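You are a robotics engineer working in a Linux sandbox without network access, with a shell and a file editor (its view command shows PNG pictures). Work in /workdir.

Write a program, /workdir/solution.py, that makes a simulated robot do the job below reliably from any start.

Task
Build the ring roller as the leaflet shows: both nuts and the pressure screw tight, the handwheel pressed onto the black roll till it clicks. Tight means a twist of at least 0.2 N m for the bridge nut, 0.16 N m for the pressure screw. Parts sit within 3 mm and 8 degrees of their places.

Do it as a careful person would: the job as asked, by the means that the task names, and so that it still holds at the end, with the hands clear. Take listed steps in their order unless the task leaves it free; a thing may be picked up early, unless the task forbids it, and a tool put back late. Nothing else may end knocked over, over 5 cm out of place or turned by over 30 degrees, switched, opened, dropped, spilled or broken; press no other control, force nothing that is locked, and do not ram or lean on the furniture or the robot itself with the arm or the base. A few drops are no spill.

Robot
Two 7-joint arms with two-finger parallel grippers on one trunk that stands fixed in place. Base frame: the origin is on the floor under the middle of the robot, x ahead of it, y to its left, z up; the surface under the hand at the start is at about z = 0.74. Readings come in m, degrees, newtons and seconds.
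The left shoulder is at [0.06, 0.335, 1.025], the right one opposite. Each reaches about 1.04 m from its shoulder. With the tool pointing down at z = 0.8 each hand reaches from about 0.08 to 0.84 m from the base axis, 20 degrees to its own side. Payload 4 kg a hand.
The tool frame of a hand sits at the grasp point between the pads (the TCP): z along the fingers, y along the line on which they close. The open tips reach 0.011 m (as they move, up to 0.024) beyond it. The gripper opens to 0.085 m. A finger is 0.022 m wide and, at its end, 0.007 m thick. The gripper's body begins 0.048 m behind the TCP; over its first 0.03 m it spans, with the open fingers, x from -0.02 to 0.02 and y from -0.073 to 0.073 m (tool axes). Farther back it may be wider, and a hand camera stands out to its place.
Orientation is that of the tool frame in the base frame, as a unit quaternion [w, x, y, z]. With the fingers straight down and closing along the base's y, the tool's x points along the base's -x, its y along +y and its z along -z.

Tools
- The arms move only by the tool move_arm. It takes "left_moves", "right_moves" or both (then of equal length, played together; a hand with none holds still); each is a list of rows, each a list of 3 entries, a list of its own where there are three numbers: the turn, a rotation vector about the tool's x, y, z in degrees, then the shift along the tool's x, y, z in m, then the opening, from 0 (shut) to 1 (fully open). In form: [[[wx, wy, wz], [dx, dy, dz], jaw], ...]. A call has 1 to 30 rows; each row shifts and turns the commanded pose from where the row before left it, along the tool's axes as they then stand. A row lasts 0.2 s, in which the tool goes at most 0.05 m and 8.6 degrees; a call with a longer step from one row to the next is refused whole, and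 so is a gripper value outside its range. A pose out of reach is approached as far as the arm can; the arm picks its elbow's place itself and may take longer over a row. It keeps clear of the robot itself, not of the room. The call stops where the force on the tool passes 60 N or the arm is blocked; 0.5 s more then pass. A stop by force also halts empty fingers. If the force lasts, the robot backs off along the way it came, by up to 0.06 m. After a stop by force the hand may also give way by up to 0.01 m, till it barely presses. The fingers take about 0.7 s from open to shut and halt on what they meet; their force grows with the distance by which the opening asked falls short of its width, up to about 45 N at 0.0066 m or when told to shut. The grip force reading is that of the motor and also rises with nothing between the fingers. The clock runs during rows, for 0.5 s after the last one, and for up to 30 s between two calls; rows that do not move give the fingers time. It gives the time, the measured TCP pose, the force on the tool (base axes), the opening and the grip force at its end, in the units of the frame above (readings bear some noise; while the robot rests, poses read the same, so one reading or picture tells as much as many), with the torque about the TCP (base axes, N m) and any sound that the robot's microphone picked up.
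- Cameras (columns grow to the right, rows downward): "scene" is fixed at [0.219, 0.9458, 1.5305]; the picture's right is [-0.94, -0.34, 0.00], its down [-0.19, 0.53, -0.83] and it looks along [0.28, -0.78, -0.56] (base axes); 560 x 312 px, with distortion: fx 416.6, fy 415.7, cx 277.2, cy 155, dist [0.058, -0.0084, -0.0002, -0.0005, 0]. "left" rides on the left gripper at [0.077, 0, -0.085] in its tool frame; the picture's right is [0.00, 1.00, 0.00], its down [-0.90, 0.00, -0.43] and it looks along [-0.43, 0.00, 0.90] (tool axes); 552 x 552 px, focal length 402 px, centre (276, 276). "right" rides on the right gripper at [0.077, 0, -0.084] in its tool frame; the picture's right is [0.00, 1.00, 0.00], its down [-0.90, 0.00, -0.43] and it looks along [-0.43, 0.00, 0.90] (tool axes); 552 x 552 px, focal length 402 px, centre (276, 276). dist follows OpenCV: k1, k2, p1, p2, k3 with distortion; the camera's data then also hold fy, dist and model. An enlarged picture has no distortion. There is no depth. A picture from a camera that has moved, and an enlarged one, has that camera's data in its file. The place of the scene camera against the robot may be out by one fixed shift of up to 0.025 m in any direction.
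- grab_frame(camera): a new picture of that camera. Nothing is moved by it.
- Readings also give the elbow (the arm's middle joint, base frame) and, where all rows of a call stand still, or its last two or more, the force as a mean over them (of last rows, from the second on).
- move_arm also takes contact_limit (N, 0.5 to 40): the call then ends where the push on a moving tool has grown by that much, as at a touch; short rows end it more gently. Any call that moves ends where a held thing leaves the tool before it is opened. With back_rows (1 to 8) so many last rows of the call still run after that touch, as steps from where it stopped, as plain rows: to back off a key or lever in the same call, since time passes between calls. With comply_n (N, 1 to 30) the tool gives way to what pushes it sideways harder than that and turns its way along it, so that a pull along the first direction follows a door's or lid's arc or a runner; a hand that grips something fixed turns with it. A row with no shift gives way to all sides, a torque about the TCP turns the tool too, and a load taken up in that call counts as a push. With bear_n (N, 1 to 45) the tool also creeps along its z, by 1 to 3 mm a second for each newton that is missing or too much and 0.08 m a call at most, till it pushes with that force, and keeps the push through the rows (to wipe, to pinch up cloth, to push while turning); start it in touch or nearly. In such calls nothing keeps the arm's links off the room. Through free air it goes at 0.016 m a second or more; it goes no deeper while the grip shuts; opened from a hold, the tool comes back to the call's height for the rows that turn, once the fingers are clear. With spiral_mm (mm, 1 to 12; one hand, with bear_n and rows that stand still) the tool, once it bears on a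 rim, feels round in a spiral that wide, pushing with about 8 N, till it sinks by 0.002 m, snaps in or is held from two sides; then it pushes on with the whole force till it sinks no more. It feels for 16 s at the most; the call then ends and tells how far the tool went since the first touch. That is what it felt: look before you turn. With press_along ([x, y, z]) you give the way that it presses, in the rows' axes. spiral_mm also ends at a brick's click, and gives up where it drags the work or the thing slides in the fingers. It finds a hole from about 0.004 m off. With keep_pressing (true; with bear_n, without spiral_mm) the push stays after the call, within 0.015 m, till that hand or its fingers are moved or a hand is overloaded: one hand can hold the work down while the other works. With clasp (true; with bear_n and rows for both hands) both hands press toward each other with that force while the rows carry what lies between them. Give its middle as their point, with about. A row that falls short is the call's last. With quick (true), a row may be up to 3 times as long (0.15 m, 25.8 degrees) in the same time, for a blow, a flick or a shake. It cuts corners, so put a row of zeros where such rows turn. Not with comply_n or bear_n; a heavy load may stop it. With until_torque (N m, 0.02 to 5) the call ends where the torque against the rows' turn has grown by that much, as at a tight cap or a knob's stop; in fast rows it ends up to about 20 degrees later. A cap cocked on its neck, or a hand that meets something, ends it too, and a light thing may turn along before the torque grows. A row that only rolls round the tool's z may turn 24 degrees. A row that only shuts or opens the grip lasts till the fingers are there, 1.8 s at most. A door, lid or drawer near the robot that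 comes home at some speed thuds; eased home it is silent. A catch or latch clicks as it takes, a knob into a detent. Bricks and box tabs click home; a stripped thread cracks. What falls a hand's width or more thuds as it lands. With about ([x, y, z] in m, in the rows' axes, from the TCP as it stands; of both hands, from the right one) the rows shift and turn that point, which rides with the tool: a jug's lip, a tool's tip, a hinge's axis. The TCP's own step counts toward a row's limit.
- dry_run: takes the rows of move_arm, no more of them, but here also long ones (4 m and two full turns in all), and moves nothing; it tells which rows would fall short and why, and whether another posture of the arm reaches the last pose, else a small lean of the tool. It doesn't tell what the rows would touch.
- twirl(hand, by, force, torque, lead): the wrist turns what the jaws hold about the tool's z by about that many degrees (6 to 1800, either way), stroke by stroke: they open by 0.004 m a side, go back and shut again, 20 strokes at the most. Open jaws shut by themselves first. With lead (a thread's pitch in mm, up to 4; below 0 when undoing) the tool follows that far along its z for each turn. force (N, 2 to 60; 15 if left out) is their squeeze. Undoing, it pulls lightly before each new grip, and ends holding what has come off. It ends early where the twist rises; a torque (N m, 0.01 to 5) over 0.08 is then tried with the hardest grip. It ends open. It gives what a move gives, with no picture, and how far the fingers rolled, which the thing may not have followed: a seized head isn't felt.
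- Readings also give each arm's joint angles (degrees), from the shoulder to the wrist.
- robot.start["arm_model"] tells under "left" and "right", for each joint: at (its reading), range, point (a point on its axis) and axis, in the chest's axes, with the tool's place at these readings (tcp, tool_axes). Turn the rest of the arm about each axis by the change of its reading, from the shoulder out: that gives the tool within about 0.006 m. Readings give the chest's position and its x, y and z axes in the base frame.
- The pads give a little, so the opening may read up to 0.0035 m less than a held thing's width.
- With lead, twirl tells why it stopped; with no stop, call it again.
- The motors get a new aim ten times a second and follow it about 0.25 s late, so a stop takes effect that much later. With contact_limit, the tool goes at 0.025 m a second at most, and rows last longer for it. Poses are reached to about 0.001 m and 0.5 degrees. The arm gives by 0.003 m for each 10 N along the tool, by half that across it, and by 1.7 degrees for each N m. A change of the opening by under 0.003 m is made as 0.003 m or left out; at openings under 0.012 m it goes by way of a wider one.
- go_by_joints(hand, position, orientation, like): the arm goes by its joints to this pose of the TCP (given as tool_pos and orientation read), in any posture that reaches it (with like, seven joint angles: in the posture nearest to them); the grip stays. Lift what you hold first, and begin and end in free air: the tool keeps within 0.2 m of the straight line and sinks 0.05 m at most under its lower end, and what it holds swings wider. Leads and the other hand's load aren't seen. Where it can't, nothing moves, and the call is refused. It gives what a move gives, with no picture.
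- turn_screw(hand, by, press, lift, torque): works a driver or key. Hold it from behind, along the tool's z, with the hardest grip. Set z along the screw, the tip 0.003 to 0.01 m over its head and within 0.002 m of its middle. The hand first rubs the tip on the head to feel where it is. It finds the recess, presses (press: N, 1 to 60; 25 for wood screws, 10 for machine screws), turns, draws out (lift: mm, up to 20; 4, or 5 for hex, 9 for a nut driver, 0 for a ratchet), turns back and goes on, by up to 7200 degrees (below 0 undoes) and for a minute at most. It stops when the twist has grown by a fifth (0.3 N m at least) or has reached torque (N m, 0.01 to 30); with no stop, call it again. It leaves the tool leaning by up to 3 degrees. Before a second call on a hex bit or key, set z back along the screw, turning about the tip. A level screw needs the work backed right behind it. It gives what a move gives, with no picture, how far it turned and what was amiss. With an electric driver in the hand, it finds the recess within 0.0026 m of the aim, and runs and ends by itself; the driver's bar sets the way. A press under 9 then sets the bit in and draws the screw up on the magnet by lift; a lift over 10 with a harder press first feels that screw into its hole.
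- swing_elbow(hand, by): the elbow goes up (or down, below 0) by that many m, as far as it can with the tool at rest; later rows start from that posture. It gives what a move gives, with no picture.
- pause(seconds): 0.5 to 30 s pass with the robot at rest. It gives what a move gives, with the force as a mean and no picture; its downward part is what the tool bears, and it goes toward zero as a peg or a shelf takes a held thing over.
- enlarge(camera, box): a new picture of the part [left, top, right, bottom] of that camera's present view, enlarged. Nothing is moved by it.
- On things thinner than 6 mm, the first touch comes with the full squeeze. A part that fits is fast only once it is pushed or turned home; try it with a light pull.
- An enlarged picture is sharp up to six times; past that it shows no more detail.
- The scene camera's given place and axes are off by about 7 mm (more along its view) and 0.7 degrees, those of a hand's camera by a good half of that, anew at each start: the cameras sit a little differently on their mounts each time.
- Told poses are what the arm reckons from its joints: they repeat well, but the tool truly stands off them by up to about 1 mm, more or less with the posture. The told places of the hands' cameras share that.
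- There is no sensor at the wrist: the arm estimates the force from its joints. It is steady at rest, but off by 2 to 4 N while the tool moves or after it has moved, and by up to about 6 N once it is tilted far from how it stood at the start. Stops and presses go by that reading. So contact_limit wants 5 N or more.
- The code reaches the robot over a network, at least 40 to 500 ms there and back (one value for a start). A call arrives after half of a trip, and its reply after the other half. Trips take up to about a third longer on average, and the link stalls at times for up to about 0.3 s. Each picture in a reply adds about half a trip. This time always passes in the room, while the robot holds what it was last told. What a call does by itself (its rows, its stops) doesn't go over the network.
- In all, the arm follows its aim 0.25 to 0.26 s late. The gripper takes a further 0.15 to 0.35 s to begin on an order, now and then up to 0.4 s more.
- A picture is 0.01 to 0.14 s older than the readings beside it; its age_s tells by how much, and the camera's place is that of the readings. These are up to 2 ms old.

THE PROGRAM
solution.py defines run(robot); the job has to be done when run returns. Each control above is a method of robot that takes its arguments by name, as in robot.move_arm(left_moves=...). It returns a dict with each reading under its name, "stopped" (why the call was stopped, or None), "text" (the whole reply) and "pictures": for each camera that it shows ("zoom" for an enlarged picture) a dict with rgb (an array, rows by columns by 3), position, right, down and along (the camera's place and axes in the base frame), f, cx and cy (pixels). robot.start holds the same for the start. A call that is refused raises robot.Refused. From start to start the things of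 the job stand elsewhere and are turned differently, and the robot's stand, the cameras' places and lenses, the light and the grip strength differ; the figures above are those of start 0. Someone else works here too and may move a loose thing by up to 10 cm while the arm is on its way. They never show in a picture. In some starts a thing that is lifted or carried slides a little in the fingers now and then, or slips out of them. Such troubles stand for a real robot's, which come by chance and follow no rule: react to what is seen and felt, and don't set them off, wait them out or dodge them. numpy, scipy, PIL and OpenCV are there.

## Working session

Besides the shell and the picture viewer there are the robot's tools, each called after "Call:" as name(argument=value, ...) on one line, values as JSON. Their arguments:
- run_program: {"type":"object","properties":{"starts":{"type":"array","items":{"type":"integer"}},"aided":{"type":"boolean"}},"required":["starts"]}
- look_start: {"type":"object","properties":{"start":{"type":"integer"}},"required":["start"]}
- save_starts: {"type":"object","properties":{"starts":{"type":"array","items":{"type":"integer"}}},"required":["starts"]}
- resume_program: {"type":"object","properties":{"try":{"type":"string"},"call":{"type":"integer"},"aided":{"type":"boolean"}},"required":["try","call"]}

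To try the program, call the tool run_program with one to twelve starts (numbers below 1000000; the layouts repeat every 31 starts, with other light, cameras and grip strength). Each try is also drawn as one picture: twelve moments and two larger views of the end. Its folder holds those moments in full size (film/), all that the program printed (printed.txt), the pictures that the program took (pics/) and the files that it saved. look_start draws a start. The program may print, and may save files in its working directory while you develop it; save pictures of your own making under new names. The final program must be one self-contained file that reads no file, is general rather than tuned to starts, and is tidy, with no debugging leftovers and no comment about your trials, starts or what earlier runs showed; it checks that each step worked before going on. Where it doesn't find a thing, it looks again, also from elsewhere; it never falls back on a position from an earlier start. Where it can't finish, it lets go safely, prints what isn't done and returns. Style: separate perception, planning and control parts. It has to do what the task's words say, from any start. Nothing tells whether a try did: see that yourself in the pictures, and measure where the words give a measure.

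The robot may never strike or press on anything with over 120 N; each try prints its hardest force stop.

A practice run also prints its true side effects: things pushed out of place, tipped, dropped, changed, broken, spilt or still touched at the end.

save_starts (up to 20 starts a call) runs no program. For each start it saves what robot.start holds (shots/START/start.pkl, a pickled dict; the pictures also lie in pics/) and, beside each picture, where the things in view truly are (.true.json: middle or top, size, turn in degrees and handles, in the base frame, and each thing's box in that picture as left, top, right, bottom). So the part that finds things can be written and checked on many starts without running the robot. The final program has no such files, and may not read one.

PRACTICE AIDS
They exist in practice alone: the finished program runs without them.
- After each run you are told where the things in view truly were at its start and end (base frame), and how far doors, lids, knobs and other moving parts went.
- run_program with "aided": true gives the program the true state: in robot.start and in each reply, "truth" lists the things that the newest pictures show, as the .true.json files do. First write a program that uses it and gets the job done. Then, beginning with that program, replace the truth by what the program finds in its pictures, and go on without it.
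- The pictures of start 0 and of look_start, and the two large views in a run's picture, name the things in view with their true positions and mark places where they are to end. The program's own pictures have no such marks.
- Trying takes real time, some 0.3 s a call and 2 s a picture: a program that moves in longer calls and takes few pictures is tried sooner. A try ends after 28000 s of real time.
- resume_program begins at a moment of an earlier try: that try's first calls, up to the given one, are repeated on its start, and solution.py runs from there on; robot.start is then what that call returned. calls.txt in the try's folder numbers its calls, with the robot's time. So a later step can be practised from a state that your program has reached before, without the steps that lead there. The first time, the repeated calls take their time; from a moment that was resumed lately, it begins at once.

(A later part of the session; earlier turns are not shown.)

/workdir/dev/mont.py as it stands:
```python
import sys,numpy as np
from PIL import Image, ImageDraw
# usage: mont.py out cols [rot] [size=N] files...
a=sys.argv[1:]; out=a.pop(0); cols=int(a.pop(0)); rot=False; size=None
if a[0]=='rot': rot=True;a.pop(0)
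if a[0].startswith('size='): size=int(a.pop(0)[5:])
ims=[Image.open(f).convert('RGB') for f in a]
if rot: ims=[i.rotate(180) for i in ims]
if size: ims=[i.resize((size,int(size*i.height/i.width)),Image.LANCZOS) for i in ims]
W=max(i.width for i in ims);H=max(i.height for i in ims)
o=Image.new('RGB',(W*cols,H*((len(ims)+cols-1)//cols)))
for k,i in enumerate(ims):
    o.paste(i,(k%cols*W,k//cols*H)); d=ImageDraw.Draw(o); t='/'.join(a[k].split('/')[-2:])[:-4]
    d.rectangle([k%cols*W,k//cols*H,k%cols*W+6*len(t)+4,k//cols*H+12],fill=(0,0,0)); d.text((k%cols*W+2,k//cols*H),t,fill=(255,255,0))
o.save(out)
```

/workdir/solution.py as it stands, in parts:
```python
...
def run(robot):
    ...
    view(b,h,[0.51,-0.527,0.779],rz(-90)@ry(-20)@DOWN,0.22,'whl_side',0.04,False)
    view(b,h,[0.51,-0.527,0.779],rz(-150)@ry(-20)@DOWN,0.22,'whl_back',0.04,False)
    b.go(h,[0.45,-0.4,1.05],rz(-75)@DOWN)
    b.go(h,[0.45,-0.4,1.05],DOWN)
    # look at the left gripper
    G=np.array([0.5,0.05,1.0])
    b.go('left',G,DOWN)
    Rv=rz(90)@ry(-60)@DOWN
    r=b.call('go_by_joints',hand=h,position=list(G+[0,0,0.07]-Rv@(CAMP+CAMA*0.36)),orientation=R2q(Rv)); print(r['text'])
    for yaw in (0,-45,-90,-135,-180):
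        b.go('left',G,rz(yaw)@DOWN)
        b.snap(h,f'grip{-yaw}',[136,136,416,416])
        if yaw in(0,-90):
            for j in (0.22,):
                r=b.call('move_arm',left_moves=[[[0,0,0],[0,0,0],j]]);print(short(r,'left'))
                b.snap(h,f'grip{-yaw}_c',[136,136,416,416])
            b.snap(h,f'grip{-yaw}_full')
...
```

Call:
run_program(starts=[0], aided=true)

```text
start 0: the program ran to its end; ended at 106 s after 74 calls; force stops 0; side effects: none; picture: runs/006_start0/film.png
truly, at the start (base frame, m): bearing block middle [0.701, -0.031, 0.76], turned 165.0 degrees; bearing block middle [0.482, 0.045, 0.76], turned 115.0 degrees; bearing block middle [0.764, 0.094, 0.749], turned 109.0 degrees; bearing block middle [0.618, 0.092, 0.76], turned 11.0 degrees; bearing block middle [0.687, 0.132, 0.76], turned -90.0 degrees; bearing block middle [0.531, 0.065, 0.76], turned 121.0 degrees; idler roll middle [0.659, -0.352, 0.774], turned -90.0 degrees; idler roll middle [0.659, -0.432, 0.774], turned -90.0 degrees; drive roll middle [0.65, -0.512, 0.774], turned -90.0 degrees; pressure yoke middle [0.406, 0.027, 0.76], turned -112.0 degrees; bridge plate middle [0.434, 0.167, 0.758], turned 93.0 degrees; bridge nut middle [0.575, 0.262, 0.761], turned 17.0 degrees; bridge nut middle [0.526, 0.195, 0.761], turned -27.0 degrees; handwheel middle [0.51, -0.527, 0.779], turned -90.0 degrees; screw stand middle [0.504, -0.351, 0.763], turned -90.0 degrees; roller frame middle [0.6, -0.157, 0.813], turned -90.0 degrees
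truly, at the end (base frame, m): bearing block middle [0.701, -0.031, 0.76], turned 165.0 degrees; bearing block middle [0.482, 0.045, 0.76], turned 115.0 degrees; bearing block middle [0.764, 0.094, 0.749], turned 109.0 degrees; bearing block middle [0.618, 0.092, 0.76], turned 11.0 degrees; bearing block middle [0.687, 0.132, 0.76], turned -90.0 degrees; bearing block middle [0.531, 0.065, 0.76], turned 121.0 degrees; idler roll middle [0.659, -0.352, 0.774], turned -90.0 degrees; idler roll middle [0.659, -0.432, 0.774], turned -90.0 degrees; pressure yoke middle [0.406, 0.027, 0.76], turned -112.0 degrees; bridge plate middle [0.434, 0.167, 0.758], turned 93.0 degrees; bridge nut middle [0.575, 0.262, 0.761], turned 17.0 degrees; bridge nut middle [0.526, 0.195, 0.761], turned -27.0 degrees; handwheel middle [0.51, -0.527, 0.779], turned -90.0 degrees; roller frame middle [0.6, -0.157, 0.813], turned -90.0 degrees; roller kitting board middle [0.575, -0.157, 0.758], turned -90.0 degrees; screw stand middle [0.504, -0.351, 0.763], turned -90.0 degrees
[2.7, 72.3, -114.1, 73.2, 79.0, 117.1, 175.5], 'elbow': [0.459, 0.325, 1.1581], "joints allow a turn about the tool's z of": [0.0, -360.0]}
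0.5 93.9 {'tool_pos': [0.4965, 0.05, 0.9988], 'orientation': [0.005, 0.628, 0.778, 0.002], 'contact_force': [-0.9, 0.1, -1.5], 'mean force': [-0.89, 0.18, -1.52], 'wrist_torque': [0.04, -0.28, -0.12], 'width': 0.0428, 'grasp_force': 0.0, 'joint angles': [2.7, 72.3, -114.1, 73.2, 79.0, 117.1, 175.5], 'elbow': [0.459, 0.325, 1.1581], "joints allow a turn about the tool's z of": [0.0, -360.0]}
0.25 96.1 {'tool_pos': [0.4965, 0.05, 0.9988], 'orientation': [0.005, 0.628, 0.778, 0.002], 'contact_force': [-0.8, 0.2, -1.5], 'mean force': [-0.88, 0.19, -1.52], 'wrist_torque': [0.02, -0.26, -0.12], 'width': 0.0207, 'grasp_force': 0.0, 'joint angles': [2.7, 72.3, -114.1, 73.2, 79.0, 117.1, 175.5], 'elbow': [0.459, 0.325, 1.1581], "joints allow a turn about the tool's z of": [0.0, -360.0]}
0.1 98.3 {'tool_pos': [0.4965, 0.05, 0.9988], 'orientation': [0.005, 0.628, 0.778, 0.002], 'contact_force': [-0.9, 0.2, -1.5], 'mean force': [-0.87, 0.21, -1.51], 'wrist_torque': [0.02, -0.28, -0.13], 'width': 0.008, 'grasp_force': 0.0, 'joint angles': [2.7, 72.3, -114.1, 73.2, 79.0, 117.1, 175.5], 'elbow': [0.459, 0.325, 1.1581], "joints allow a turn about the tool's z of": [0.0, -360.0]}
0 100.5 {'tool_pos': [0.4965, 0.05, 0.9988], 'orientation': [0.005, 0.628, 0.778, 0.002], 'contact_force': [-0.9, 0.2, -1.5], 'mean force': [-0.85, 0.17, -1.49], 'wrist_torque': [0.02, -0.27, -0.12], 'width': 0.0, 'grasp_force': 34.7, 'joint angles': [2.7, 72.3, -114.1, 73.2, 79.0, 117.1, 175.5], 'elbow': [0.459, 0.325, 1.1581], "joints allow a turn about the tool's z of": [0.0, -360.0]}
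0.3 102.9 {'tool_pos': [0.4965, 0.05, 0.9988], 'orientation': [0.005, 0.628, 0.778, 0.002], 'contact_force': [-0.8, 0.1, -1.5], 'mean force': [-0.82, 0.13, -1.49], 'wrist_torque': [0.03, -0.26, -0.12], 'width': 0.026, 'grasp_force': 0.2, 'joint angles': [2.7, 72.3, -114.1, 73.2, 79.0, 117.1, 175.5], 'elbow': [0.459, 0.325, 1.1581], "joints allow a turn about the tool's z of": [0.0, -360.0]}
1 105.5 {'tool_pos': [0.4965, 0.05, 0.9988], 'orientation': [0.005, 0.628, 0.778, 0.002], 'contact_force': [-0.8, 0.2, -1.5], 'mean force': [-0.82, 0.13, -1.47], 'wrist_torque': [0.02, -0.26, -0.12], 'width': 0.0852, 'grasp_force': 0.0, 'joint angles': [2.7, 72.3, -114.1, 73.2, 79.0, 117.1, 175.5], 'elbow': [0.459, 0.325, 1.1581], "joints allow a turn about the tool's z of": [0.0, -360.0]}
```

```bash
cd /workdir; R=runs/006_start0; head -56 $R/printed.txt | cut -c1-900 | grep -v "^left_\|^chest"; python3 dev/mont.py dev/m1.png 3 rot $R/scr_a.png $R/scr_b.png $R/drv_a.png $R/drv_b.png $R/drv_c.png $R/whl_back.png;  python3 dev/mont.py dev/m2.png 3 rot $R/grip0.png $R/grip0_c.png $R/grip45.png $R/grip90.png $R/grip90_c.png $R/grip0_full.png
```

```text
DRY [[[0, 0, 0], [-0.5, 0, 0.1], 1]] {'stopped': None, 'text': 'right hand would fall short: row 1 (row 1: joint 4, 7 at its end (1 is at the shoulder); short by 0.219 m and 0.0 degrees; no clear posture reaches the last pose from here)', 'right hand would fall short': 'row 1 (row 1: joint 4, 7 at its end (1 is at the shoulder); short by 0.219 m and 0.0 degrees; no clear posture reaches the last pose from here)', 'pictures': {}}
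DRY [[[0, 0, -120], [0, 0, 0.1], 1]] {'stopped': None, 'text': 'right hand would fall short: row 1 (row 1: joint 6, 7 at its end (1 is at the shoulder); short by 0.04 m and 49.0 degrees; another posture of the arm reaches the last pose)', 'right hand would fall short': 'row 1 (row 1: joint 6, 7 at its end (1 is at the shoulder); short by 0.04 m and 49.0 degrees; another posture of the arm reaches the last pose)', 'pictures': {}}
DRY [[[0, 0, 120], [0, 0, 0.1], 1], [[0, 0, 120], [0, 0, 0.0], 1]] {'stopped': None, 'text': 'every row is in reach', 'every row is in reach': '', 'pictures': {}}
DRY [[[0, 60, 0], [0, 0, 0], 1], [[0, 0, 0], [0.1, 0, 0], 1]] {'stopped': None, 'text': 'right hand would fall short: row 1, 2 (row 1: joint 6 at its end (1 is at the shoulder); short by 0.0 m and 22.0 degrees; no clear posture reaches the last pose from here)', 'right hand would fall short': 'row 1, 2 (row 1: joint 6 at its end (1 is at the shoulder); short by 0.0 m and 22.0 degrees; no clear posture reaches the last pose from here)', 'pictures': {}}
DRY [[[0, 0, 0], [0, 0.5, 0], 1]] {'stopped': None, 'text': 'right hand would fall short: row 1 (row 1: the arm would meet the other arm; short by 0.12 m and 0.0 degrees; no clear posture reaches the last pose from here; it does with the tool turned by [11.0, -11.0, 0.0] degrees about the base axes)', 'right hand would fall short': 'row 1 (row 1: the arm would meet the other arm; short by 0.12 m and 0.0 degrees; no clear posture reaches the last pose from here; it does with the tool turned by [11.0, -11.0, 0.0] degrees about the base axes)', 'pictures': {}}
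go right [ 0.55 -0.3   0.95] err [ 0.3 -0.4 -0.6] [0.     0.     0.1146] F [-0.3, 0.3, 0.0] t 3.6 []
0 4.7 [0.5499, -0.3003, 0.9499] [0.001, 0.001, 1.0, 0.0] [-0.4, 0.7, 0.3] [-32.9, 49.4, -73.0, 84.2, 47.3, 81.0, 138.5]
0 5.8 [0.5499, -0.3002, 0.9499] [0.0, 0.001, 1.0, 0.0] [-0.4, 0.7, 0.0] [-32.9, 49.4, -73.0, 84.2, 47.3, 81.0, 138.5]
0.0002 6.9 [0.5499, -0.3002, 0.9499] [0.0, 0.001, 1.0, 0.0] [-0.2, 0.6, -0.1] [-32.9, 49.4, -73.0, 84.2, 47.3, 81.0, 138.5]
0.0002 8.0 [0.5499, -0.3003, 0.9499] [0.0, 0.001, 1.0, 0.0] [-0.2, 0.6, 0.1] [-32.9, 49.4, -73.0, 84.2, 47.3, 81.0, 138.5]
0.0002 9.1 [0.5499, -0.3003, 0.9499] [0.0, 0.001, 1.0, 0.0] [-0.3, 0.4, 0.0] [-32.9, 49.4, -73.0, 84.2, 47.3, 81.0, 138.5]
0.0005 10.2 [0.5487, -0.2995, 0.9499] [0.001, 0.001, 1.0, 0.001] [0.2, 0.6, -0.2] [-33.0, 49.2, -73.0, 84.4, 47.2, 80.9, 138.3]
0.0005 11.3 [0.5487, -0.2995, 0.9499] [0.0, 0.001, 1.0, 0.0] [-0.2, 0.8, 0.0] [-33.0, 49.3, -73.0, 84.4, 47.2, 80.9, 138.4]
-0.0005 12.4 [0.5487, -0.2995, 0.9499] [0.0, 0.001, 1.0, 0.0] [0.1, 0.5, -0.3] [-33.0, 49.3, -73.0, 84.4, 47.2, 80.9, 138.4]
-0.0005 13.4 [0.5499, -0.3003, 0.9498] [0.0, 0.0, 1.0, 0.0] [0.1, 0.8, 0.5] [-32.9, 49.4, -73.0, 84.2, 47.2, 81.0, 138.6]
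-0.001 14.5 [0.5502, -0.2996, 0.9501] [0.0, 0.001, 1.0, 0.0] [-0.4, 0.6, 0.5] [-32.8, 49.4, -72.9, 84.0, 47.2, 81.1, 138.5]
0.003 15.8 [0.5477, -0.2998, 0.9499] [0.001, 0.001, 1.0, 0.001] [-0.5, 1.5, 0.7] [-33.1, 49.1, -73.1, 84.7, 47.1, 80.8, 138.3]
-0.003 16.9 [0.5504, -0.2995, 0.9503] [0.0, 0.0, 1.0, 0.0] [-0.5, 0.9, 0.3] [-32.8, 49.3, -72.9, 84.0, 47.2, 81.1, 138.6]
0.03 17.9 [0.5206, -0.3001, 0.9497] [0.002, 0.001, 1.0, 0.0] [-0.5, -0.6, -2.2] [-36.0, 46.8, -74.5, 90.3, 45.9, 78.4, 136.4]
-0.03 19.0 [0.5502, -0.2997, 0.9496] [-0.001, 0.001, 1.0, 0.001] [0.1, 1.0, -1.8] [-32.9, 49.8, -73.4, 83.9, 47.6, 81.5, 138.3]
0 20.1 [0.5499, -0.2997, 0.9498] [0.001, 0.001, 1.0, 0.0] [0.0, 1.1, -1.3] [-33.0, 49.6, -73.4, 84.2, 47.6, 81.3, 138.2]
23.0 [0.5499, -0.2997, 0.9497] [0.0, 0.001, 1.0, 0.0] [0.2, 0.9, -1.4]
go right [ 0.7034 -0.5     0.8504] err [ 1.1263  0.1    -0.3531] [-0.0842 -0.13   -0.3526] F [1.9, 2.1, -0.5] t 25.4 []
go right [ 0.6408 -0.512   0.8694] err [-0.1  0.2 -0.1] [0.     0.2292 0.2292] F [0.1, 1.2, -0.4] t 27.6 []
go right [ 0.5477 -0.512   0.8469] err [-0.2446  0.4     1.3298] [ 0.3278 -0.0869  0.1034] F [0.1, 0.1, -2.3] t 30.6 []
go right [ 0.7203 -0.4849  0.8522] err [-0.6602  0.2622 -0.9351] [-0.4329 -0.1216 -0.2021] F [-1.9, 0.7, -1.5] t 34.0 []
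go right [ 0.6412 -0.4879  0.8664] err [1.3647 0.8192 0.0469] [ 0.1095  0.1476 -0.0437] F [-0.7, 0.3, -0.6] t 36.9 []
go right [ 0.6443 -0.3117  0.9113] err [ 0.0653 -1.8925 -1.1853] [0.0816 0.1287 0.1774] F [0.8, 2.6, -0.7] t 40.2 []
go right [ 0.51   -0.4715  0.8795] err [-1.5     0.2559  0.2961] [ 0.1098  0.0657 -0.0938] F [0.8, -0.8, 1.4] t 43.2 []
go right [ 0.5581 -0.4992  0.8795] err [1.0974 0.328  1.5961] [-0.1051 -0.1815 -0.2129] F [-0.6, 1.1, -1.7] t 47.2 []
go right [ 0.45 -0.4   1.05] err [-0.1  0.5 -0.5] [0.1881 0.4335 0.0463] F [0.5, -1.1, 0.7] t 50.8 []
go right [ 0.45 -0.4   1.05] err [ 0.7 -0.1  0. ] [-0.2292 -0.3438  0.2292] F [-1.5, -1.5, -0.3] t 53.7 []
go left [0.5  0.05 1.  ] err [ 0.5 -0.2 -0.4] [-0.2292  0.     -0.1146] F [-0.8, -1.5, -1.4] t 55.2 []
t: 66.6
right_tool_pos: [0.5001, -0.1973, 1.122]
right_orientation: [-0.355, 0.612, -0.611, -0.354]
right_contact_force: [0.0, 1.7, -1.7]
right_wrist_torque: [0.3, 0.11, -0.14]
right_width: 0.0852
right_grasp_force: 0.1
right_joint angles: [-20.2, 24.7, -4.3, 90.1, -54.8, 90.1, -61.0]
right_elbow: [0.2231, -0.3961, 1.407]
go left [0.5  0.05 1.  ] err [ 0.3 -0.1  0. ] [0.1146 0.1146 0.    ] F [1.3, -1.0, 0.2] t 67.7 []
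{'tool_pos': [0.5, 0.0501, 1.0001], 'orientation': [-0.001, 0.0, 1.0, 0.003], 'contact_force': [-1.9, -1.1, -1.8], 'mean force': [-1.01, -1.05, -1.38], 'wrist_torque': [0.32, -0.35, -0.12], 'width': 0.0189, 'grasp_force': 0.0, 'joint angles': [11.7, 36.4, -39.1, 71.8, 22.6, 79.5, 130.8], 'elbow': [0.3029, 0.287, 1.3659], "joints allow a turn about the tool's z of": [70.0, -360.0]}
go left [0.5  0.05 1.  ] err [-0.3  0.   0. ] [ 0.2737 -0.2374  0.0282] F [-1.7, -0.1, -2.6] t 76.7 []
go left [0.5  0.05 1.  ] err [-1.6 -0.3 -0.7] [  0.0812   0.2436 -13.0741] F [-0.8, -0.8, -1.8] t 79.6 []
```

View /workdir/dev/m1.png

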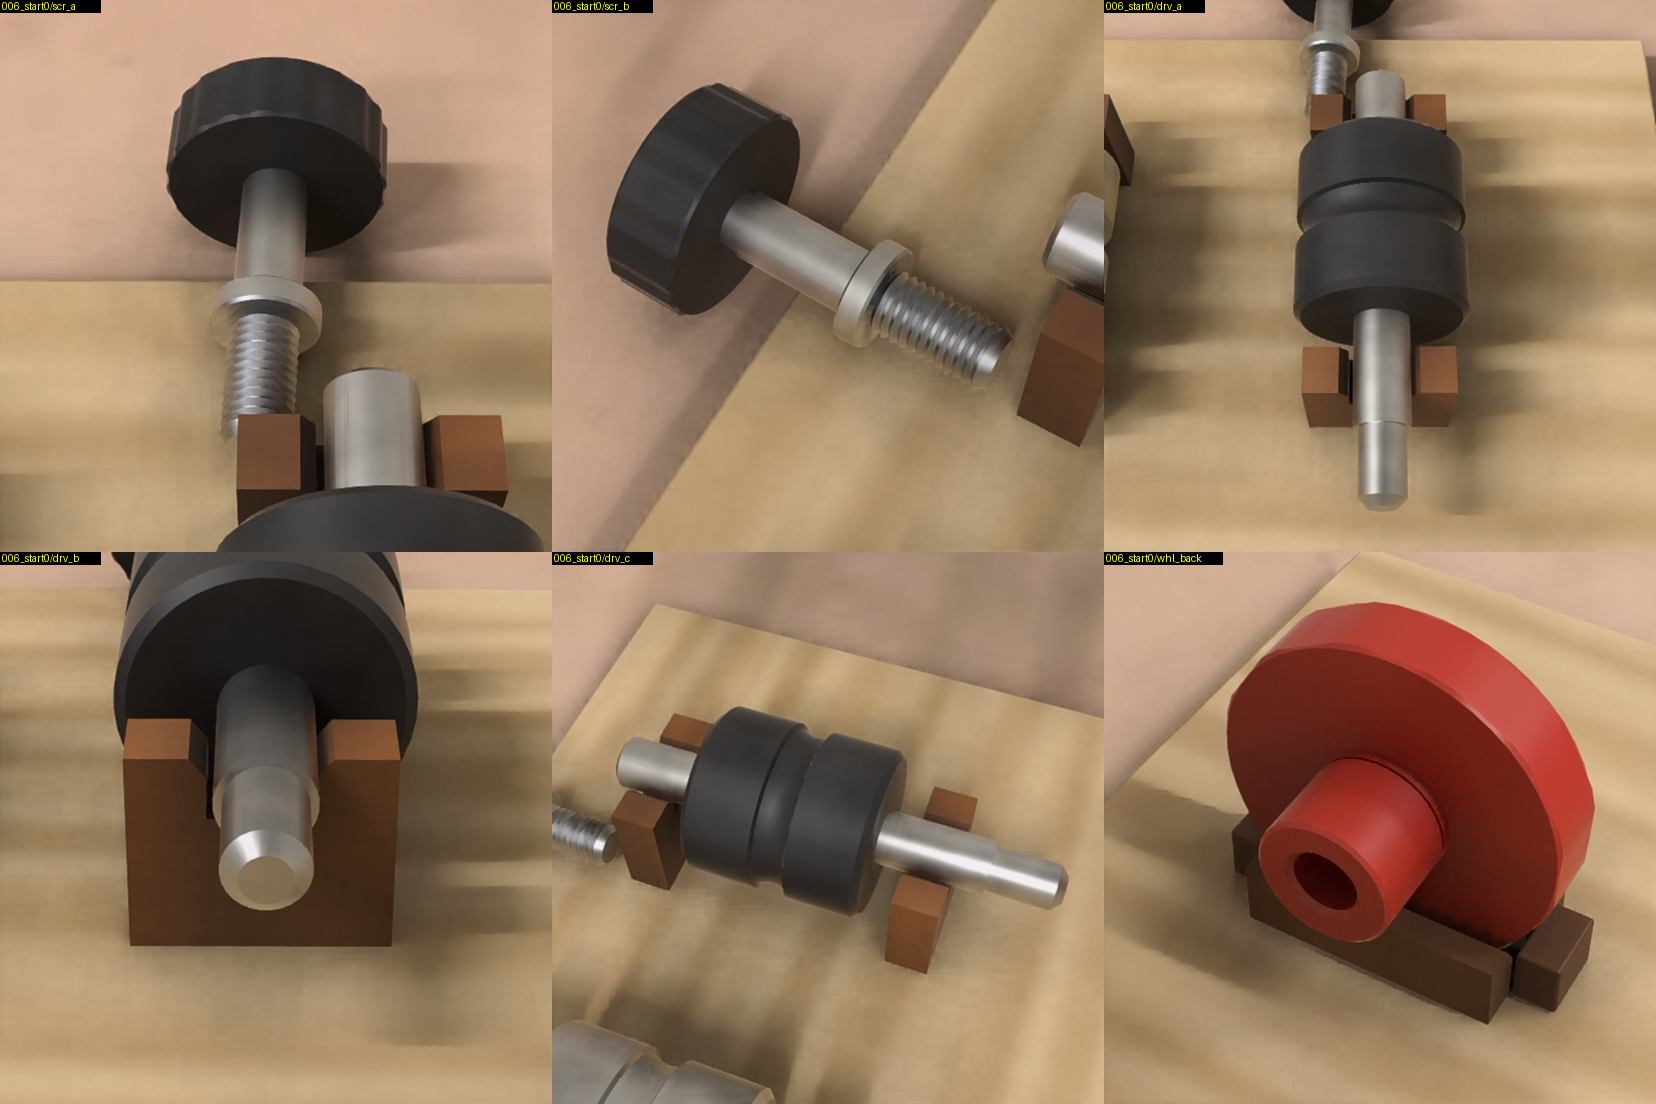

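View /workdir/dev/m2.png

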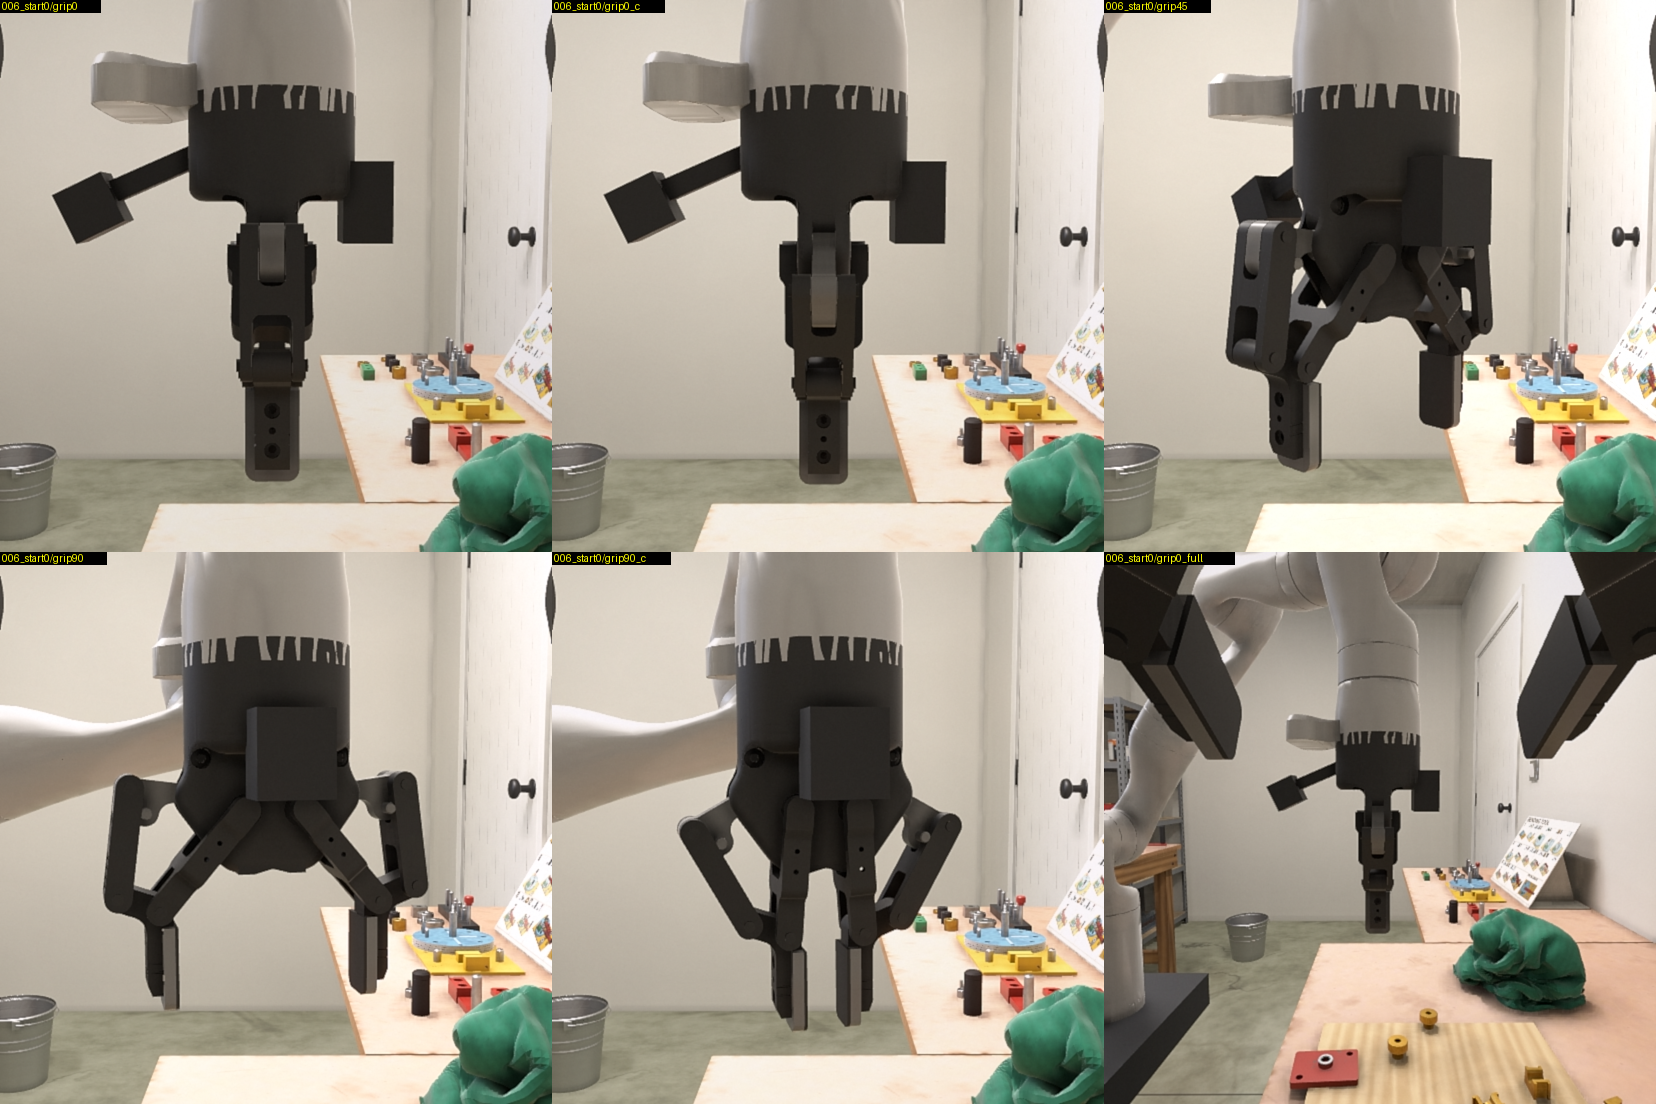

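```bash
cd /workdir; mkdir -p dev/src
cat > dev/src/00_head.py <<'E'
"""Builds the ring roller: bearing blocks, rolls, yoke, bridge, nuts, screw and handwheel.

The file has five parts: geometry, models, perception, planning and control (with the job's
sequence at its end). Lengths are in metres and poses are 4 x 4 matrices in the base frame;
only the drawings of the parts are given in millimetres.
"""
import functools
import itertools

import cv2
import numpy as np
from scipy.optimize import least_squares
from scipy.spatial import ConvexHull
from scipy.spatial.transform import Rotation

# ======================================================================================
# Geometry
# ======================================================================================

MM = 0.001
X, Y, Z = np.eye(3)


def unit(v):
    v = np.asarray(v, float)
    return v / np.maximum(np.linalg.norm(v, axis=-1, keepdims=True), 1e-12)


def pose_of(rotation=np.eye(3), position=(0, 0, 0)):
    pose = np.eye(4)
    pose[:3, :3], pose[:3, 3] = rotation, position
    return pose


def shift(x=0.0, y=0.0, z=0.0):
    return pose_of(position=(x, y, z))


def rotation_of(vector):
    return cv2.Rodrigues(np.array(vector, float))[0]


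def vector_of(rotation):
    return Rotation.from_matrix(rotation[:3, :3]).as_rotvec()


def turn(axis, degrees):
    return pose_of(rotation_of(unit(axis) * np.radians(degrees)))


def small_motion(six):
    """The pose for a rotation vector followed by a shift."""
    return pose_of(rotation_of(six[:3]), six[3:6])


def inverse(pose):
    return pose_of(pose[:3, :3].T, -pose[:3, :3].T @ pose[:3, 3])


def apply(pose, points):
    return np.asarray(points) @ pose[:3, :3].T + pose[:3, 3]


def moved(pose, by):
    """The pose shifted by a vector in base axes."""
    return pose_of(pose[:3, :3], pose[:3, 3] + by)


def distance(a, b):
    return float(np.linalg.norm(a[:3, 3] - b[:3, 3]))


def angle_between(u, v):
    return float(np.degrees(np.arccos(np.clip(unit(u) @ unit(v), -1, 1))))


def angle_apart(a, b):
    return float(np.degrees(np.arccos(np.clip((np.sum(a[:3, :3] * b[:3, :3]) - 1) / 2, -1, 1))))


def swing(u, v):
    """The least rotation that takes direction u to direction v."""
    axis = np.cross(unit(u), unit(v))
    if np.linalg.norm(axis) < 1e-9:
        axis = np.cross(u, X if abs(unit(u)[0]) < 0.9 else Y)
    return turn(axis, angle_between(u, v))


def blend(a, b, share):
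    rotation = a[:3, :3] @ rotation_of(share * vector_of(inverse(a) @ b))
    return pose_of(rotation, a[:3, 3] + share * (b[:3, 3] - a[:3, 3]))


class Solid:
    """A union of convex pieces, each given by its corners."""

    def __init__(self, pieces):
        self.pieces = [np.asarray(piece, float) for piece in pieces]
        self.faces = [self._faces(piece) for piece in self.pieces]
        self.planes = np.vstack(self.faces)
        self.first = np.cumsum([0] + [len(faces) for faces in self.faces[:-1]])
        corners = np.vstack(self.pieces)
        self.corners = corners[ConvexHull(corners).vertices]
        self.middle = (corners.min(0) + corners.max(0)) / 2
        self.radius = float(np.linalg.norm(corners - self.middle, axis=1).max())

    @staticmethod
    def _faces(piece):
        planes = ConvexHull(piece).equations
        _, keep = np.unique(np.round(planes, 5) + 0.0, axis=0, return_index=True)
        return planes[keep]

    def gap(self, points):
        """A lower bound of each point's distance from the solid; negative inside."""
        heights = self.planes[:, :3] @ points.T + self.planes[:, 3:]
        return np.maximum.reduceat(heights, self.first).min(0)

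    def hides(self, points, eye, slack=0.12 * MM):
        """Which of the points the solid hides from the eye."""
        start = self.planes[:, :3] @ points.T + (self.planes[:, 3:] + slack)
        end = (self.planes[:, :3] @ eye + self.planes[:, 3] + slack)[:, None]
        crossing = start / np.where(np.abs(start - end) < 1e-12, 1e-12, start - end)
        enter = np.where(start > 0, np.where(end > 0, 2.0, crossing), 0.0)
        leave = np.where((start <= 0) & (end > 0), crossing, 1.0)
        return (np.maximum.reduceat(enter, self.first)
                < np.minimum.reduceat(leave, self.first)).any(0)


def box(x, y, z):
    return np.array(list(itertools.product(x, y, z)), float)


def prism(outline_xz, y):
    return np.array([(x, side, z) for x, z in outline_xz for side in y], float)


def circle(radius, z, count, at=(0, 0)):
    angles = (np.arange(count) + 0.5) * 2 * np.pi / count
    return np.c_[at[0] + radius * np.cos(angles), at[1] + radius * np.sin(angles),
                 np.full(count, float(z))]


def mirrored(pieces, *axes):
    """The pieces together with their mirror images across each of the given axes."""
    for axis in axes:
        pieces = pieces + [piece * (1 - 2 * np.eye(3)[axis]) for piece in pieces]
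    return pieces


class Shape(Solid):
    """A solid with the edges that a camera sees on it, drawn in millimetres.

    flats are convex pieces, drums are turned pieces ((x, y), [(radius, z), ...]) along z,
    and rims are further circles ((x, y), radius, z), such as the mouths of holes.
    """

    def __init__(self, flats=(), drums=(), rims=(), spacing=1.5):
        turned = [np.vstack([circle(r, z, 20, at) for r, z in profile]) for at, profile in drums]
        super().__init__([piece * MM for piece in list(flats) + turned])
        self.spacing = spacing * MM
        rims = list(rims) + [(at, r, z) for at, profile in drums for r, z in profile]
        edges = [self._creases(k) for k in range(len(flats))]
        for at, radius, z in rims:
            points = circle(radius, z, max(12, int(2 * np.pi * radius / spacing)), at)
            edges.append(np.c_[points * MM, unit(np.cross(Z, points - (*at, z)))])
        edges = np.vstack(edges)
        _, keep = np.unique(np.round(edges[:, :3] / (0.1 * MM)) + 0.0, axis=0, return_index=True)
        self.edges = edges[keep]
        self.flanks = np.array([
            (*at, r0 + share * (r1 - r0), z0 + share * (z1 - z0))
            for at, profile in drums for (r0, z0), (r1, z1) in zip(profile, profile[1:])
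            if abs(r1 - r0) < 0.01 for share in self._shares((z1 - z0) * MM)]).reshape(-1, 4) * MM

    def _shares(self, length):
        count = int(round(abs(length) / self.spacing))
        return (np.arange(count) + 0.5) / max(count, 1)

    def _creases(self, index):
        """Points and directions along those edges of a piece that are edges of the whole."""
        piece, faces = self.pieces[index], self.faces[index]
        touches = np.abs(faces[:, :3] @ piece.T + faces[:, 3:]) < 1e-7
        found = [np.zeros((0, 6))]
        ring = circle(0.1 * MM, 0, 24)
        for i, j in itertools.combinations(range(len(faces)), 2):
            ends = piece[touches[i] & touches[j]]
            if len(ends) < 2 or faces[i, :3] @ faces[j, :3] > 0.92:
                continue
            along = unit(ends[-1] - ends[0])
            points = ends[0] + np.outer(self._shares(np.linalg.norm(ends[-1] - ends[0])),
                                        ends[-1] - ends[0])
            around = ring[:, :1] * faces[i, :3] + ring[:, 1:2] * np.cross(along, faces[i, :3])
            inside = self.gap((points[:, None] + around).reshape(-1, 3)) < 1e-7
            filled = inside.reshape(len(points), len(ring)).sum(1)
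            points = points[(np.abs(filled - 12) > 1) & (filled < 23)]
            found.append(np.c_[points, np.tile(along, (len(points), 1))])
        return np.vstack(found)

    def outline(self, eye):
        """Points and directions of the edges and round flanks that are seen from the eye."""
        edges = [self.edges]
        if len(self.flanks):
            towards = eye[:2] - self.flanks[:, :2]
            ratio = self.flanks[:, 2] / np.maximum(np.linalg.norm(towards, axis=1), 1e-9)
            flanks, towards = self.flanks[ratio < 0.9], towards[ratio < 0.9]
            for side in (-1, 1):
                angle = np.arctan2(towards[:, 1], towards[:, 0]) + side * np.arccos(ratio[ratio < 0.9])
                edges.append(np.c_[flanks[:, 0] + flanks[:, 2] * np.cos(angle),
                                   flanks[:, 1] + flanks[:, 2] * np.sin(angle),
                                   flanks[:, 3], np.tile(Z, (len(flanks), 1))])
        edges = np.vstack(edges)
        edges = edges[~self.hides(edges[:, :3], eye)]
        return edges[:, :3], edges[:, 3:]

E
cat > dev/src/20_see.py <<'E'

# ======================================================================================
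# Perception
# ======================================================================================


class View:
    """A picture with its camera's pose (x right, y down, z along the view)."""

    def __init__(self, picture):
        self.rgb = np.ascontiguousarray(picture["rgb"])
        self.f, self.centre = picture["f"], np.array([picture["cx"], picture["cy"]]) - 0.5
        axes = np.array([picture["right"], picture["down"], picture["along"]], float).T
        self.told = pose_of(Rotation.from_matrix(axes).as_matrix(), picture["position"])
        self.camera = self.told
        self.size = np.array(self.rgb.shape[1::-1])
        self.blockers = []
        self._slopes = {}

    @property
    def eye(self):
        return self.camera[:3, 3]

    def pixels(self, local):
        return self.f * local[..., :2] / np.maximum(local[..., 2:], 1e-3) + self.centre

    def project(self, points):
        return self.pixels(apply(inverse(self.camera), points))

    def shows(self, pixels, margin=3):
        return ((pixels > margin) & (pixels < self.size - 1 - margin)).all(-1)

    def ray(self, pixels):
        flat = (np.asarray(pixels, float) - self.centre) / self.f
        return np.concatenate([flat, np.ones_like(flat[..., :1])], -1) @ self.camera[:3, :3].T

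    def at_height(self, pixels, z):
        ray = self.ray(pixels)
        return self.eye + ray * (z - self.eye[2]) / np.minimum(ray[..., 2:], -1e-3)

    def scale(self, point):
        """Pixels to the metre at a point."""
        return self.f / max(apply(inverse(self.camera), point)[2], 0.02)

    def slopes(self, blur):
        """The picture's colour gradients in x and y, in units of a just clear edge."""
        if blur not in self._slopes:
            tones = np.log(cv2.GaussianBlur(self.rgb.astype(np.float32), (0, 0), blur) + 12)
            tones += 1.0 * (tones - tones.mean(2, keepdims=True))
            slopes = [cv2.Sobel(tones, cv2.CV_32F, dx, 1 - dx, scale=blur / 8) for dx in (1, 0)]
            grain = float(np.median(np.linalg.norm(slopes[0][::3, ::3], axis=2)))
            self._slopes[blur] = [slope / (0.02 + 2 * grain) for slope in slopes]
        return self._slopes[blur]

    def silhouette(self, solid, pose, step=1):
        mask = np.zeros((self.size[1] // step, self.size[0] // step), np.uint8)
        for piece in solid.pieces:
            local = apply(inverse(self.camera) @ pose, piece)
            if local[:, 2].max() > 0.01:
                corners = np.clip((self.pixels(local) + 0.5) / step - 0.5, -3e4, 3e4)
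                cv2.fillConvexPoly(mask, cv2.convexHull((corners * 8).astype(np.int32)), 1, shift=3)
        return mask > 0

    def edges(self, shape, pose, others=()):
        """The shape's edge points that this view shows, their pixels and their normals."""
        points, along = shape.outline(apply(inverse(pose), self.eye))
        world = apply(pose, points)
        pixels = self.project(world)
        run = self.project(apply(pose, points + 1e-4 * along)) - pixels
        keep = self.shows(pixels) & (np.linalg.norm(run, axis=1) > 2e-5 * self.scale(pose[:3, 3]))
        for solid, place in list(self.blockers) + list(others):
            back = inverse(place)
            seen, eye = apply(back, world[keep]), apply(back, self.eye)
            if len(seen) and near_sight(solid, seen, eye):
                keep[keep] = ~solid.hides(seen, eye)
        return points[keep], pixels[keep], unit(run[keep]) @ np.array([[0, 1.0], [-1, 0]])

    def match(self, pixels, normals, reach):
        """For each edge point, the offset along its normal to the likeliest edge in the
        picture, and how clear that edge is (0 to 1)."""
        if not len(pixels):
            return np.zeros(0), np.zeros(0)
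        blur = 1.0 if reach < 7 else 2.0 if reach < 20 else 4.0
        step = 0.6 * blur
        offsets = step * np.arange(-int(reach / step) - 1, int(reach / step) + 2)
        spots = (pixels[:, None] + offsets[None, :, None] * normals[:, None]).astype(np.float32)
        gx, gy = (cv2.remap(s, spots, None, cv2.INTER_LINEAR) for s in self.slopes(blur))
        nx, ny = normals[:, 0, None, None], normals[:, 1, None, None]
        across = np.linalg.norm(gx * nx + gy * ny, axis=2)
        aslant = np.linalg.norm(gy * nx - gx * ny, axis=2)
        before, middle, after = across[:, :-2], across[:, 1:-1], across[:, 2:]
        power = np.maximum(middle - 1.5 * aslant[:, 1:-1], 0) ** 2
        clear = power / (power + 1) * ((middle >= before) & (middle > after))
        fine = offsets[1:-1] + step * np.clip(
            0.5 * (before - after) / np.minimum(before - 2 * middle + after, -1e-6), -0.5, 0.5)
        best = np.argmax(clear * (1 + 0.1 * np.log1p(power)) * np.exp(-(fine / reach) ** 2), 1)
        rows = np.arange(len(pixels))
        return fine[rows, best], clear[rows, best]


def near_sight(solid, points, eye):
    """Whether the solid's bounding ball comes near the sight lines to the points."""
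    lines = points - eye
    share = np.clip(lines @ (solid.middle - eye) / np.sum(lines ** 2, 1), 0, 1)
    return np.linalg.norm(eye + share[:, None] * lines - solid.middle, axis=1).min() < solid.radius


def fit_pose(shape, pose, views, reaches, others=(), give=(20, 0.02), prior=None):
    """Moves the shape till its edges lie on those in the views.

    reaches are the search widths of the rounds. give is how far, in degrees and metres (one
    figure each, or one for each base axis), the pose is expected to be from the prior.
    Gives the pose and the share of its edges that were found.
    """
    prior = pose if prior is None else prior
    stiffness = 1 / np.r_[np.radians(give[0]) * np.ones(3), give[1] * np.ones(3)] ** 2
    for reach in reaches:
        pivot = apply(pose, shape.middle)
        rows, misses, weights, widths = [], [], [], []
        for view in views:
            points, pixels, normals = view.edges(shape, pose, others)
            scale = view.scale(pivot)
            width = max(reach * scale, 1.8)
            offsets, clear = view.match(pixels, normals, width)
            world = apply(pose, points)
            local = apply(inverse(view.camera), world)
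            slope = np.c_[normals, -np.sum(normals * local[:, :2], 1) / local[:, 2]]
            slope = (slope * view.f / local[:, 2:]) @ view.camera[:3, :3].T / scale
            rows.append(np.c_[np.cross(world - pivot, slope), slope])
            misses.append(offsets / scale)
            weights.append(clear)
            widths.append(np.full(len(clear), width / scale))
        rows, misses, weights, widths = (np.concatenate(a) for a in (rows, misses, weights, widths))
        off = np.r_[vector_of(pose @ inverse(prior)), pivot - apply(prior, shape.middle)]
        step = np.zeros(6)
        for spread in (0.7, 0.45, 0.3):
            trust = weights / (1 + ((misses - rows @ step) / (spread * widths)) ** 2) ** 2
            trust = trust / (1.5 * widths) ** 2
            step = np.linalg.solve((rows.T * trust) @ rows + np.diag(stiffness),
                                   (rows.T * trust) @ misses - stiffness * off)
        pose = shift(*(pivot + step[3:])) @ pose_of(rotation_of(step[:3]), (0, 0, 0)) \
            @ shift(*-pivot) @ pose
    return pose, edge_score(shape, pose, views, others)


def edge_score(shape, pose, views, others=(), reach=0.5 * MM):
    """The share of the shape's edges that lie on edges in the views."""
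    scores = []
    for view in views:
        _, pixels, normals = view.edges(shape, pose, others)
        width = max(reach * view.scale(apply(pose, shape.middle)), 1.5)
        offsets, clear = view.match(pixels, normals, width)
        scores.append(clear * np.exp(-(offsets / width) ** 2))
    scores = np.concatenate(scores)
    return float(scores.sum() / max(len(scores), 25))

E
cat > dev/shapes0.py <<'E'
def frame(P):
    g=P.get; t=(g('y')-g('t')/2,g('y')+g('t')/2)
    s0,s1=g('sx')-g('sw')/2,g('sx')+g('sw')/2; m=g('mw')/2
    half=[box((0,g('ex')),t,(g('bz'),g('sz'))),
      prism([(s1,g('sz')),(g('ex'),g('sz')),(g('ex'),g('oz')),(s1+g('oc'),g('oz')),(s1,g('oz')-g('och'))],t),
      prism([(0,g('sz')),(s0,g('sz')),(s0,g('kz')),(g('px'),g('kz2')),(m,g('kz2')),(0,g('mz'))],t) if False else
      prism([(m,g('sz')),(s0,g('sz')),(s0,g('kz')),(g('px'),g('kz2')),(m,g('kz2'))],t),
      box((0,m),t,(g('sz'),g('mz'))),
      prism([(m,g('kz2')),(g('px'),g('kz2')),(g('px'),g('pz')),(m+g('pc'),g('pz')),(m,g('pz')-g('pch'))],t)]
    st=[(g('sr'),g('pz')),(g('sr'),g('top')-g('tc')),(g('sr')-g('tc'),g('top'))]
    return Shape([box((-95,95),(-58,58),(0,g('bz')))]+mirrored(half,0,1),[((g('stx'),-g('y')),st),((-g('stx'),g('y')),st)],spacing=2.5)
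frame_P=dict(y=30,t=12,sx=44,sw=25,mw=25,ex=72,bz=8,sz=24,oz=50,oc=2.5,och=5,kz=44,kz2=50,px=28,mz=48,pz=102,pc=2,pch=4,sr=3.9,top=126,tc=1,stx=20)
def block(P):
    g=P.get; w=(-g('w')/2,g('w')/2); r=g('r'); cz=g('cz'); b=g('b')/2; h=g('h')
    arc=[(r*np.sin(a),cz-r*np.cos(a)) for a in np.radians([0,18,36,54,72,90])]
    half=[prism([(x0,0),(x1,0),(x1,z1),(x0,z0)],w) for (x0,z0),(x1,z1) in zip(arc,arc[1:])]
    half.append(prism([(r,0),(b,0),(b,h),(r+g('c'),h),(r,h-g('ch'))],w))
    return Shape(mirrored(half,0)+mirrored([box((b,g('l')/2),(g('gw')/2,w[1]),(0,h))],0,1),spacing=1.2)
block_P=dict(w=19,r=6.4,cz=16,b=24,h=20,c=2,ch=3,l=30,gw=13.6)
def nut(P):
    g=P.get
    return Shape([],[((0,0),[(g('r0'),0),(g('r0'),g('z1'))]),((0,0),[(g('r1'),g('z1')),(g('r1'),g('h')-g('c')),(g('r2'),g('h'))])],[((0,0),g('rh'),g('h')),((0,0),g('rh2'),g('h')-.6)],spacing=1.2)
nut_P=dict(r0=7.5,z1=10,r1=13.3,h=22,c=.6,r2=12.8,rh=4.7,rh2=4)
def plate(P):
    g=P.get; r=g('r'); a=np.radians([0,22.5,45,67.5,90])
    q=np.c_[g('w')/2-r+r*np.cos(a),g('l')/2-r+r*np.sin(a)]
    slab=np.array([(sx*x,sy*y,z) for x,y in q for sx in(-1,1) for sy in(-1,1) for z in(0,g('t'))])
    return Shape([slab],[((0,0),[(g('rb'),g('t')),(g('rb'),g('h')-.5)])],[((s*g('hx'),-s*g('hy')),g('rh'),g('t')) for s in(-1,1)]+[((0,0),g('ri'),g('h')),((0,0),g('ri2'),g('h')-1)],spacing=2)
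plate_P=dict(w=58,l=82,r=4,t=9,rb=9,h=16,hx=20,hy=30,rh=4.5,ri=6.3,ri2=5.2)
def yoke(P):
    g=P.get; w=g('w')/2; l=g('l')/2; h=g('h')
    return Shape([box((-w,w),(-l,l),(g('zb'),h))]+mirrored([box((-w,w),(g('yl'),l),(g('zf'),g('zb')))],1)+mirrored([box((w,g('fw')/2),(g('fy'),l),(g('fz'),h)),box((g('fx'),w),(g('yl'),l),(0,g('zf')))],0,1),spacing=2)
yoke_P=dict(w=24,l=79,h=28,zb=20,yl=24,zf=3,fw=30,fy=36.8,fz=4,fx=7)
def roll(P,drive):
    g=P.get; R=g('R'); b=g('b'); c=g('c'); gr=g('g'); r=g('r')
    d=[[(R-c,-b),(R,-b+c),(R,-gr)],[(R,gr),(R,b-c),(R-c,b)],[(g('rg'),-gr),(g('rg'),gr)],[(r,-g('e')),(r,-b)]]
    if drive: d+=[[(r,b),(r,g('s'))],[(g('r2'),g('s')),(g('r2'),g('e2')-g('c2')),(g('r2')-g('c3'),g('e2'))]]
    else: d+=[[(r,b),(r,g('e'))]]
    return Shape([],[((0,0),p) for p in d],spacing=2)
idler=lambda P: roll(P,False); drive=lambda P: roll(P,True)
idler_P=dict(R=19,b=20,c=1.2,g=4,r=6,rg=17,e=42)
drive_P=dict(R=19,b=20,c=1.2,g=4,r=6,rg=17,e=42,s=44,r2=5,e2=60,c2=2,c3=2)
def screw(P):
    g=P.get
    return Shape([],[((0,0),p) for p in [[(g('rt')-1,0),(g('rt'),1),(g('rt'),g('z1'))],[(g('rc'),g('z1')),(g('rc'),g('z2'))],[(g('rs'),g('z2')),(g('rs'),g('z3'))],[(g('rk'),g('z3')),(g('rk'),g('h'))]]],spacing=1.5)
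screw_P=dict(rt=4.6,z1=19,rc=8,z2=22,rs=5,z3=45,rk=16.8,h=57)
def wheel(P):
    g=P.get
    return Shape([],[((0,0),[(g('R'),0),(g('R'),g('t'))]),((0,0),[(g('r'),g('t')),(g('r'),g('h'))])],[((0,0),g('rb'),g('h'))],spacing=2)
wheel_P=dict(R=28.8,t=12,r=11,h=30,rb=5.6)
def stand(P):
    g=P.get; w=g('w')/2
    return Shape([box((-w,w),(-w,w),(0,g('h')))],[],[((0,0),g('r'),g('h'))],spacing=2)
stand_P=dict(w=44,h=26,r=5.6)
E
cat > dev/lib0.py <<'E'
import pickle,sys,time
for f in ['src/00_head.py','src/20_see.py','shapes0.py']: exec(open('/workdir/dev/'+f).read())
from PIL import Image
np.set_printoptions(precision=4,suppress=True,linewidth=200)
def load(n):
    p,rd,tr=pickle.load(open(n,'rb')); v=View(p); v.name=n; v.rd=rd; v.truth=tr; return v
def overlay(v,items,up=1):
    im=cv2.resize(v.rgb,None,fx=up,fy=up,interpolation=cv2.INTER_CUBIC)
    for sh,po in items:
        _,px,n=v.edges(sh,po)
        for p in px: cv2.circle(im,tuple(np.round(((p+.5)*up-.5)*8).astype(int)),8,(0,255,255),-1,cv2.LINE_AA,3)
    return im
def sheet(ims,cols,out='/workdir/dev/m1.png',rot=True):
    H=max(i.shape[0] for i in ims);W=max(i.shape[1] for i in ims)
    o=np.zeros((H*((len(ims)+cols-1)//cols),W*cols,3),np.uint8)
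    for k,i in enumerate(ims): o[k//cols*H:k//cols*H+i.shape[0],k%cols*W:k%cols*W+i.shape[1]]=i[::-1,::-1] if rot else i
    Image.fromarray(o).save(out)
E
cat > dev/t1.py <<'E'
exec(open('/workdir/dev/lib0.py').read())
R='/workdir/runs/005_start0/'
vs=[load(R+n+'.pkl') for n in['fr_top','fr_front','fr_45','fr_90','fr_front_a','fr_front_b']]
t=time.time();sh=frame(frame_P);print(time.time()-t,len(sh.edges))
F=shift(.6,-.157,.75)@turn(Z,-90)
ims=[]
for v in vs:
    t=time.time();p,s=fit_pose(sh,F,[v],np.array([6,6,4,4,3,2,1.5])*MM,give=(1,.01));print(time.time()-t,p[:3,3],s)
    ims.append(overlay(v,[(sh,p)]))
sheet(ims,3)
E
python3 dev/t1.py
```

```text
0.07613563537597656 1884
0.11381959915161133 [ 0.6023 -0.1558  0.749 ] 0.6767498317611451
0.10230445861816406 [ 0.6037 -0.1563  0.7508] 0.5251789113481875
0.1001431941986084 [ 0.6022 -0.1541  0.7503] 0.6048341543043619
0.10057449340820312 [ 0.6012 -0.1533  0.7506] 0.5866298954287567
0.11246037483215332 [ 0.602  -0.1557  0.7523] 0.5741542789717744
0.10969066619873047 [ 0.6024 -0.1569  0.752 ] 0.604692413721466
```

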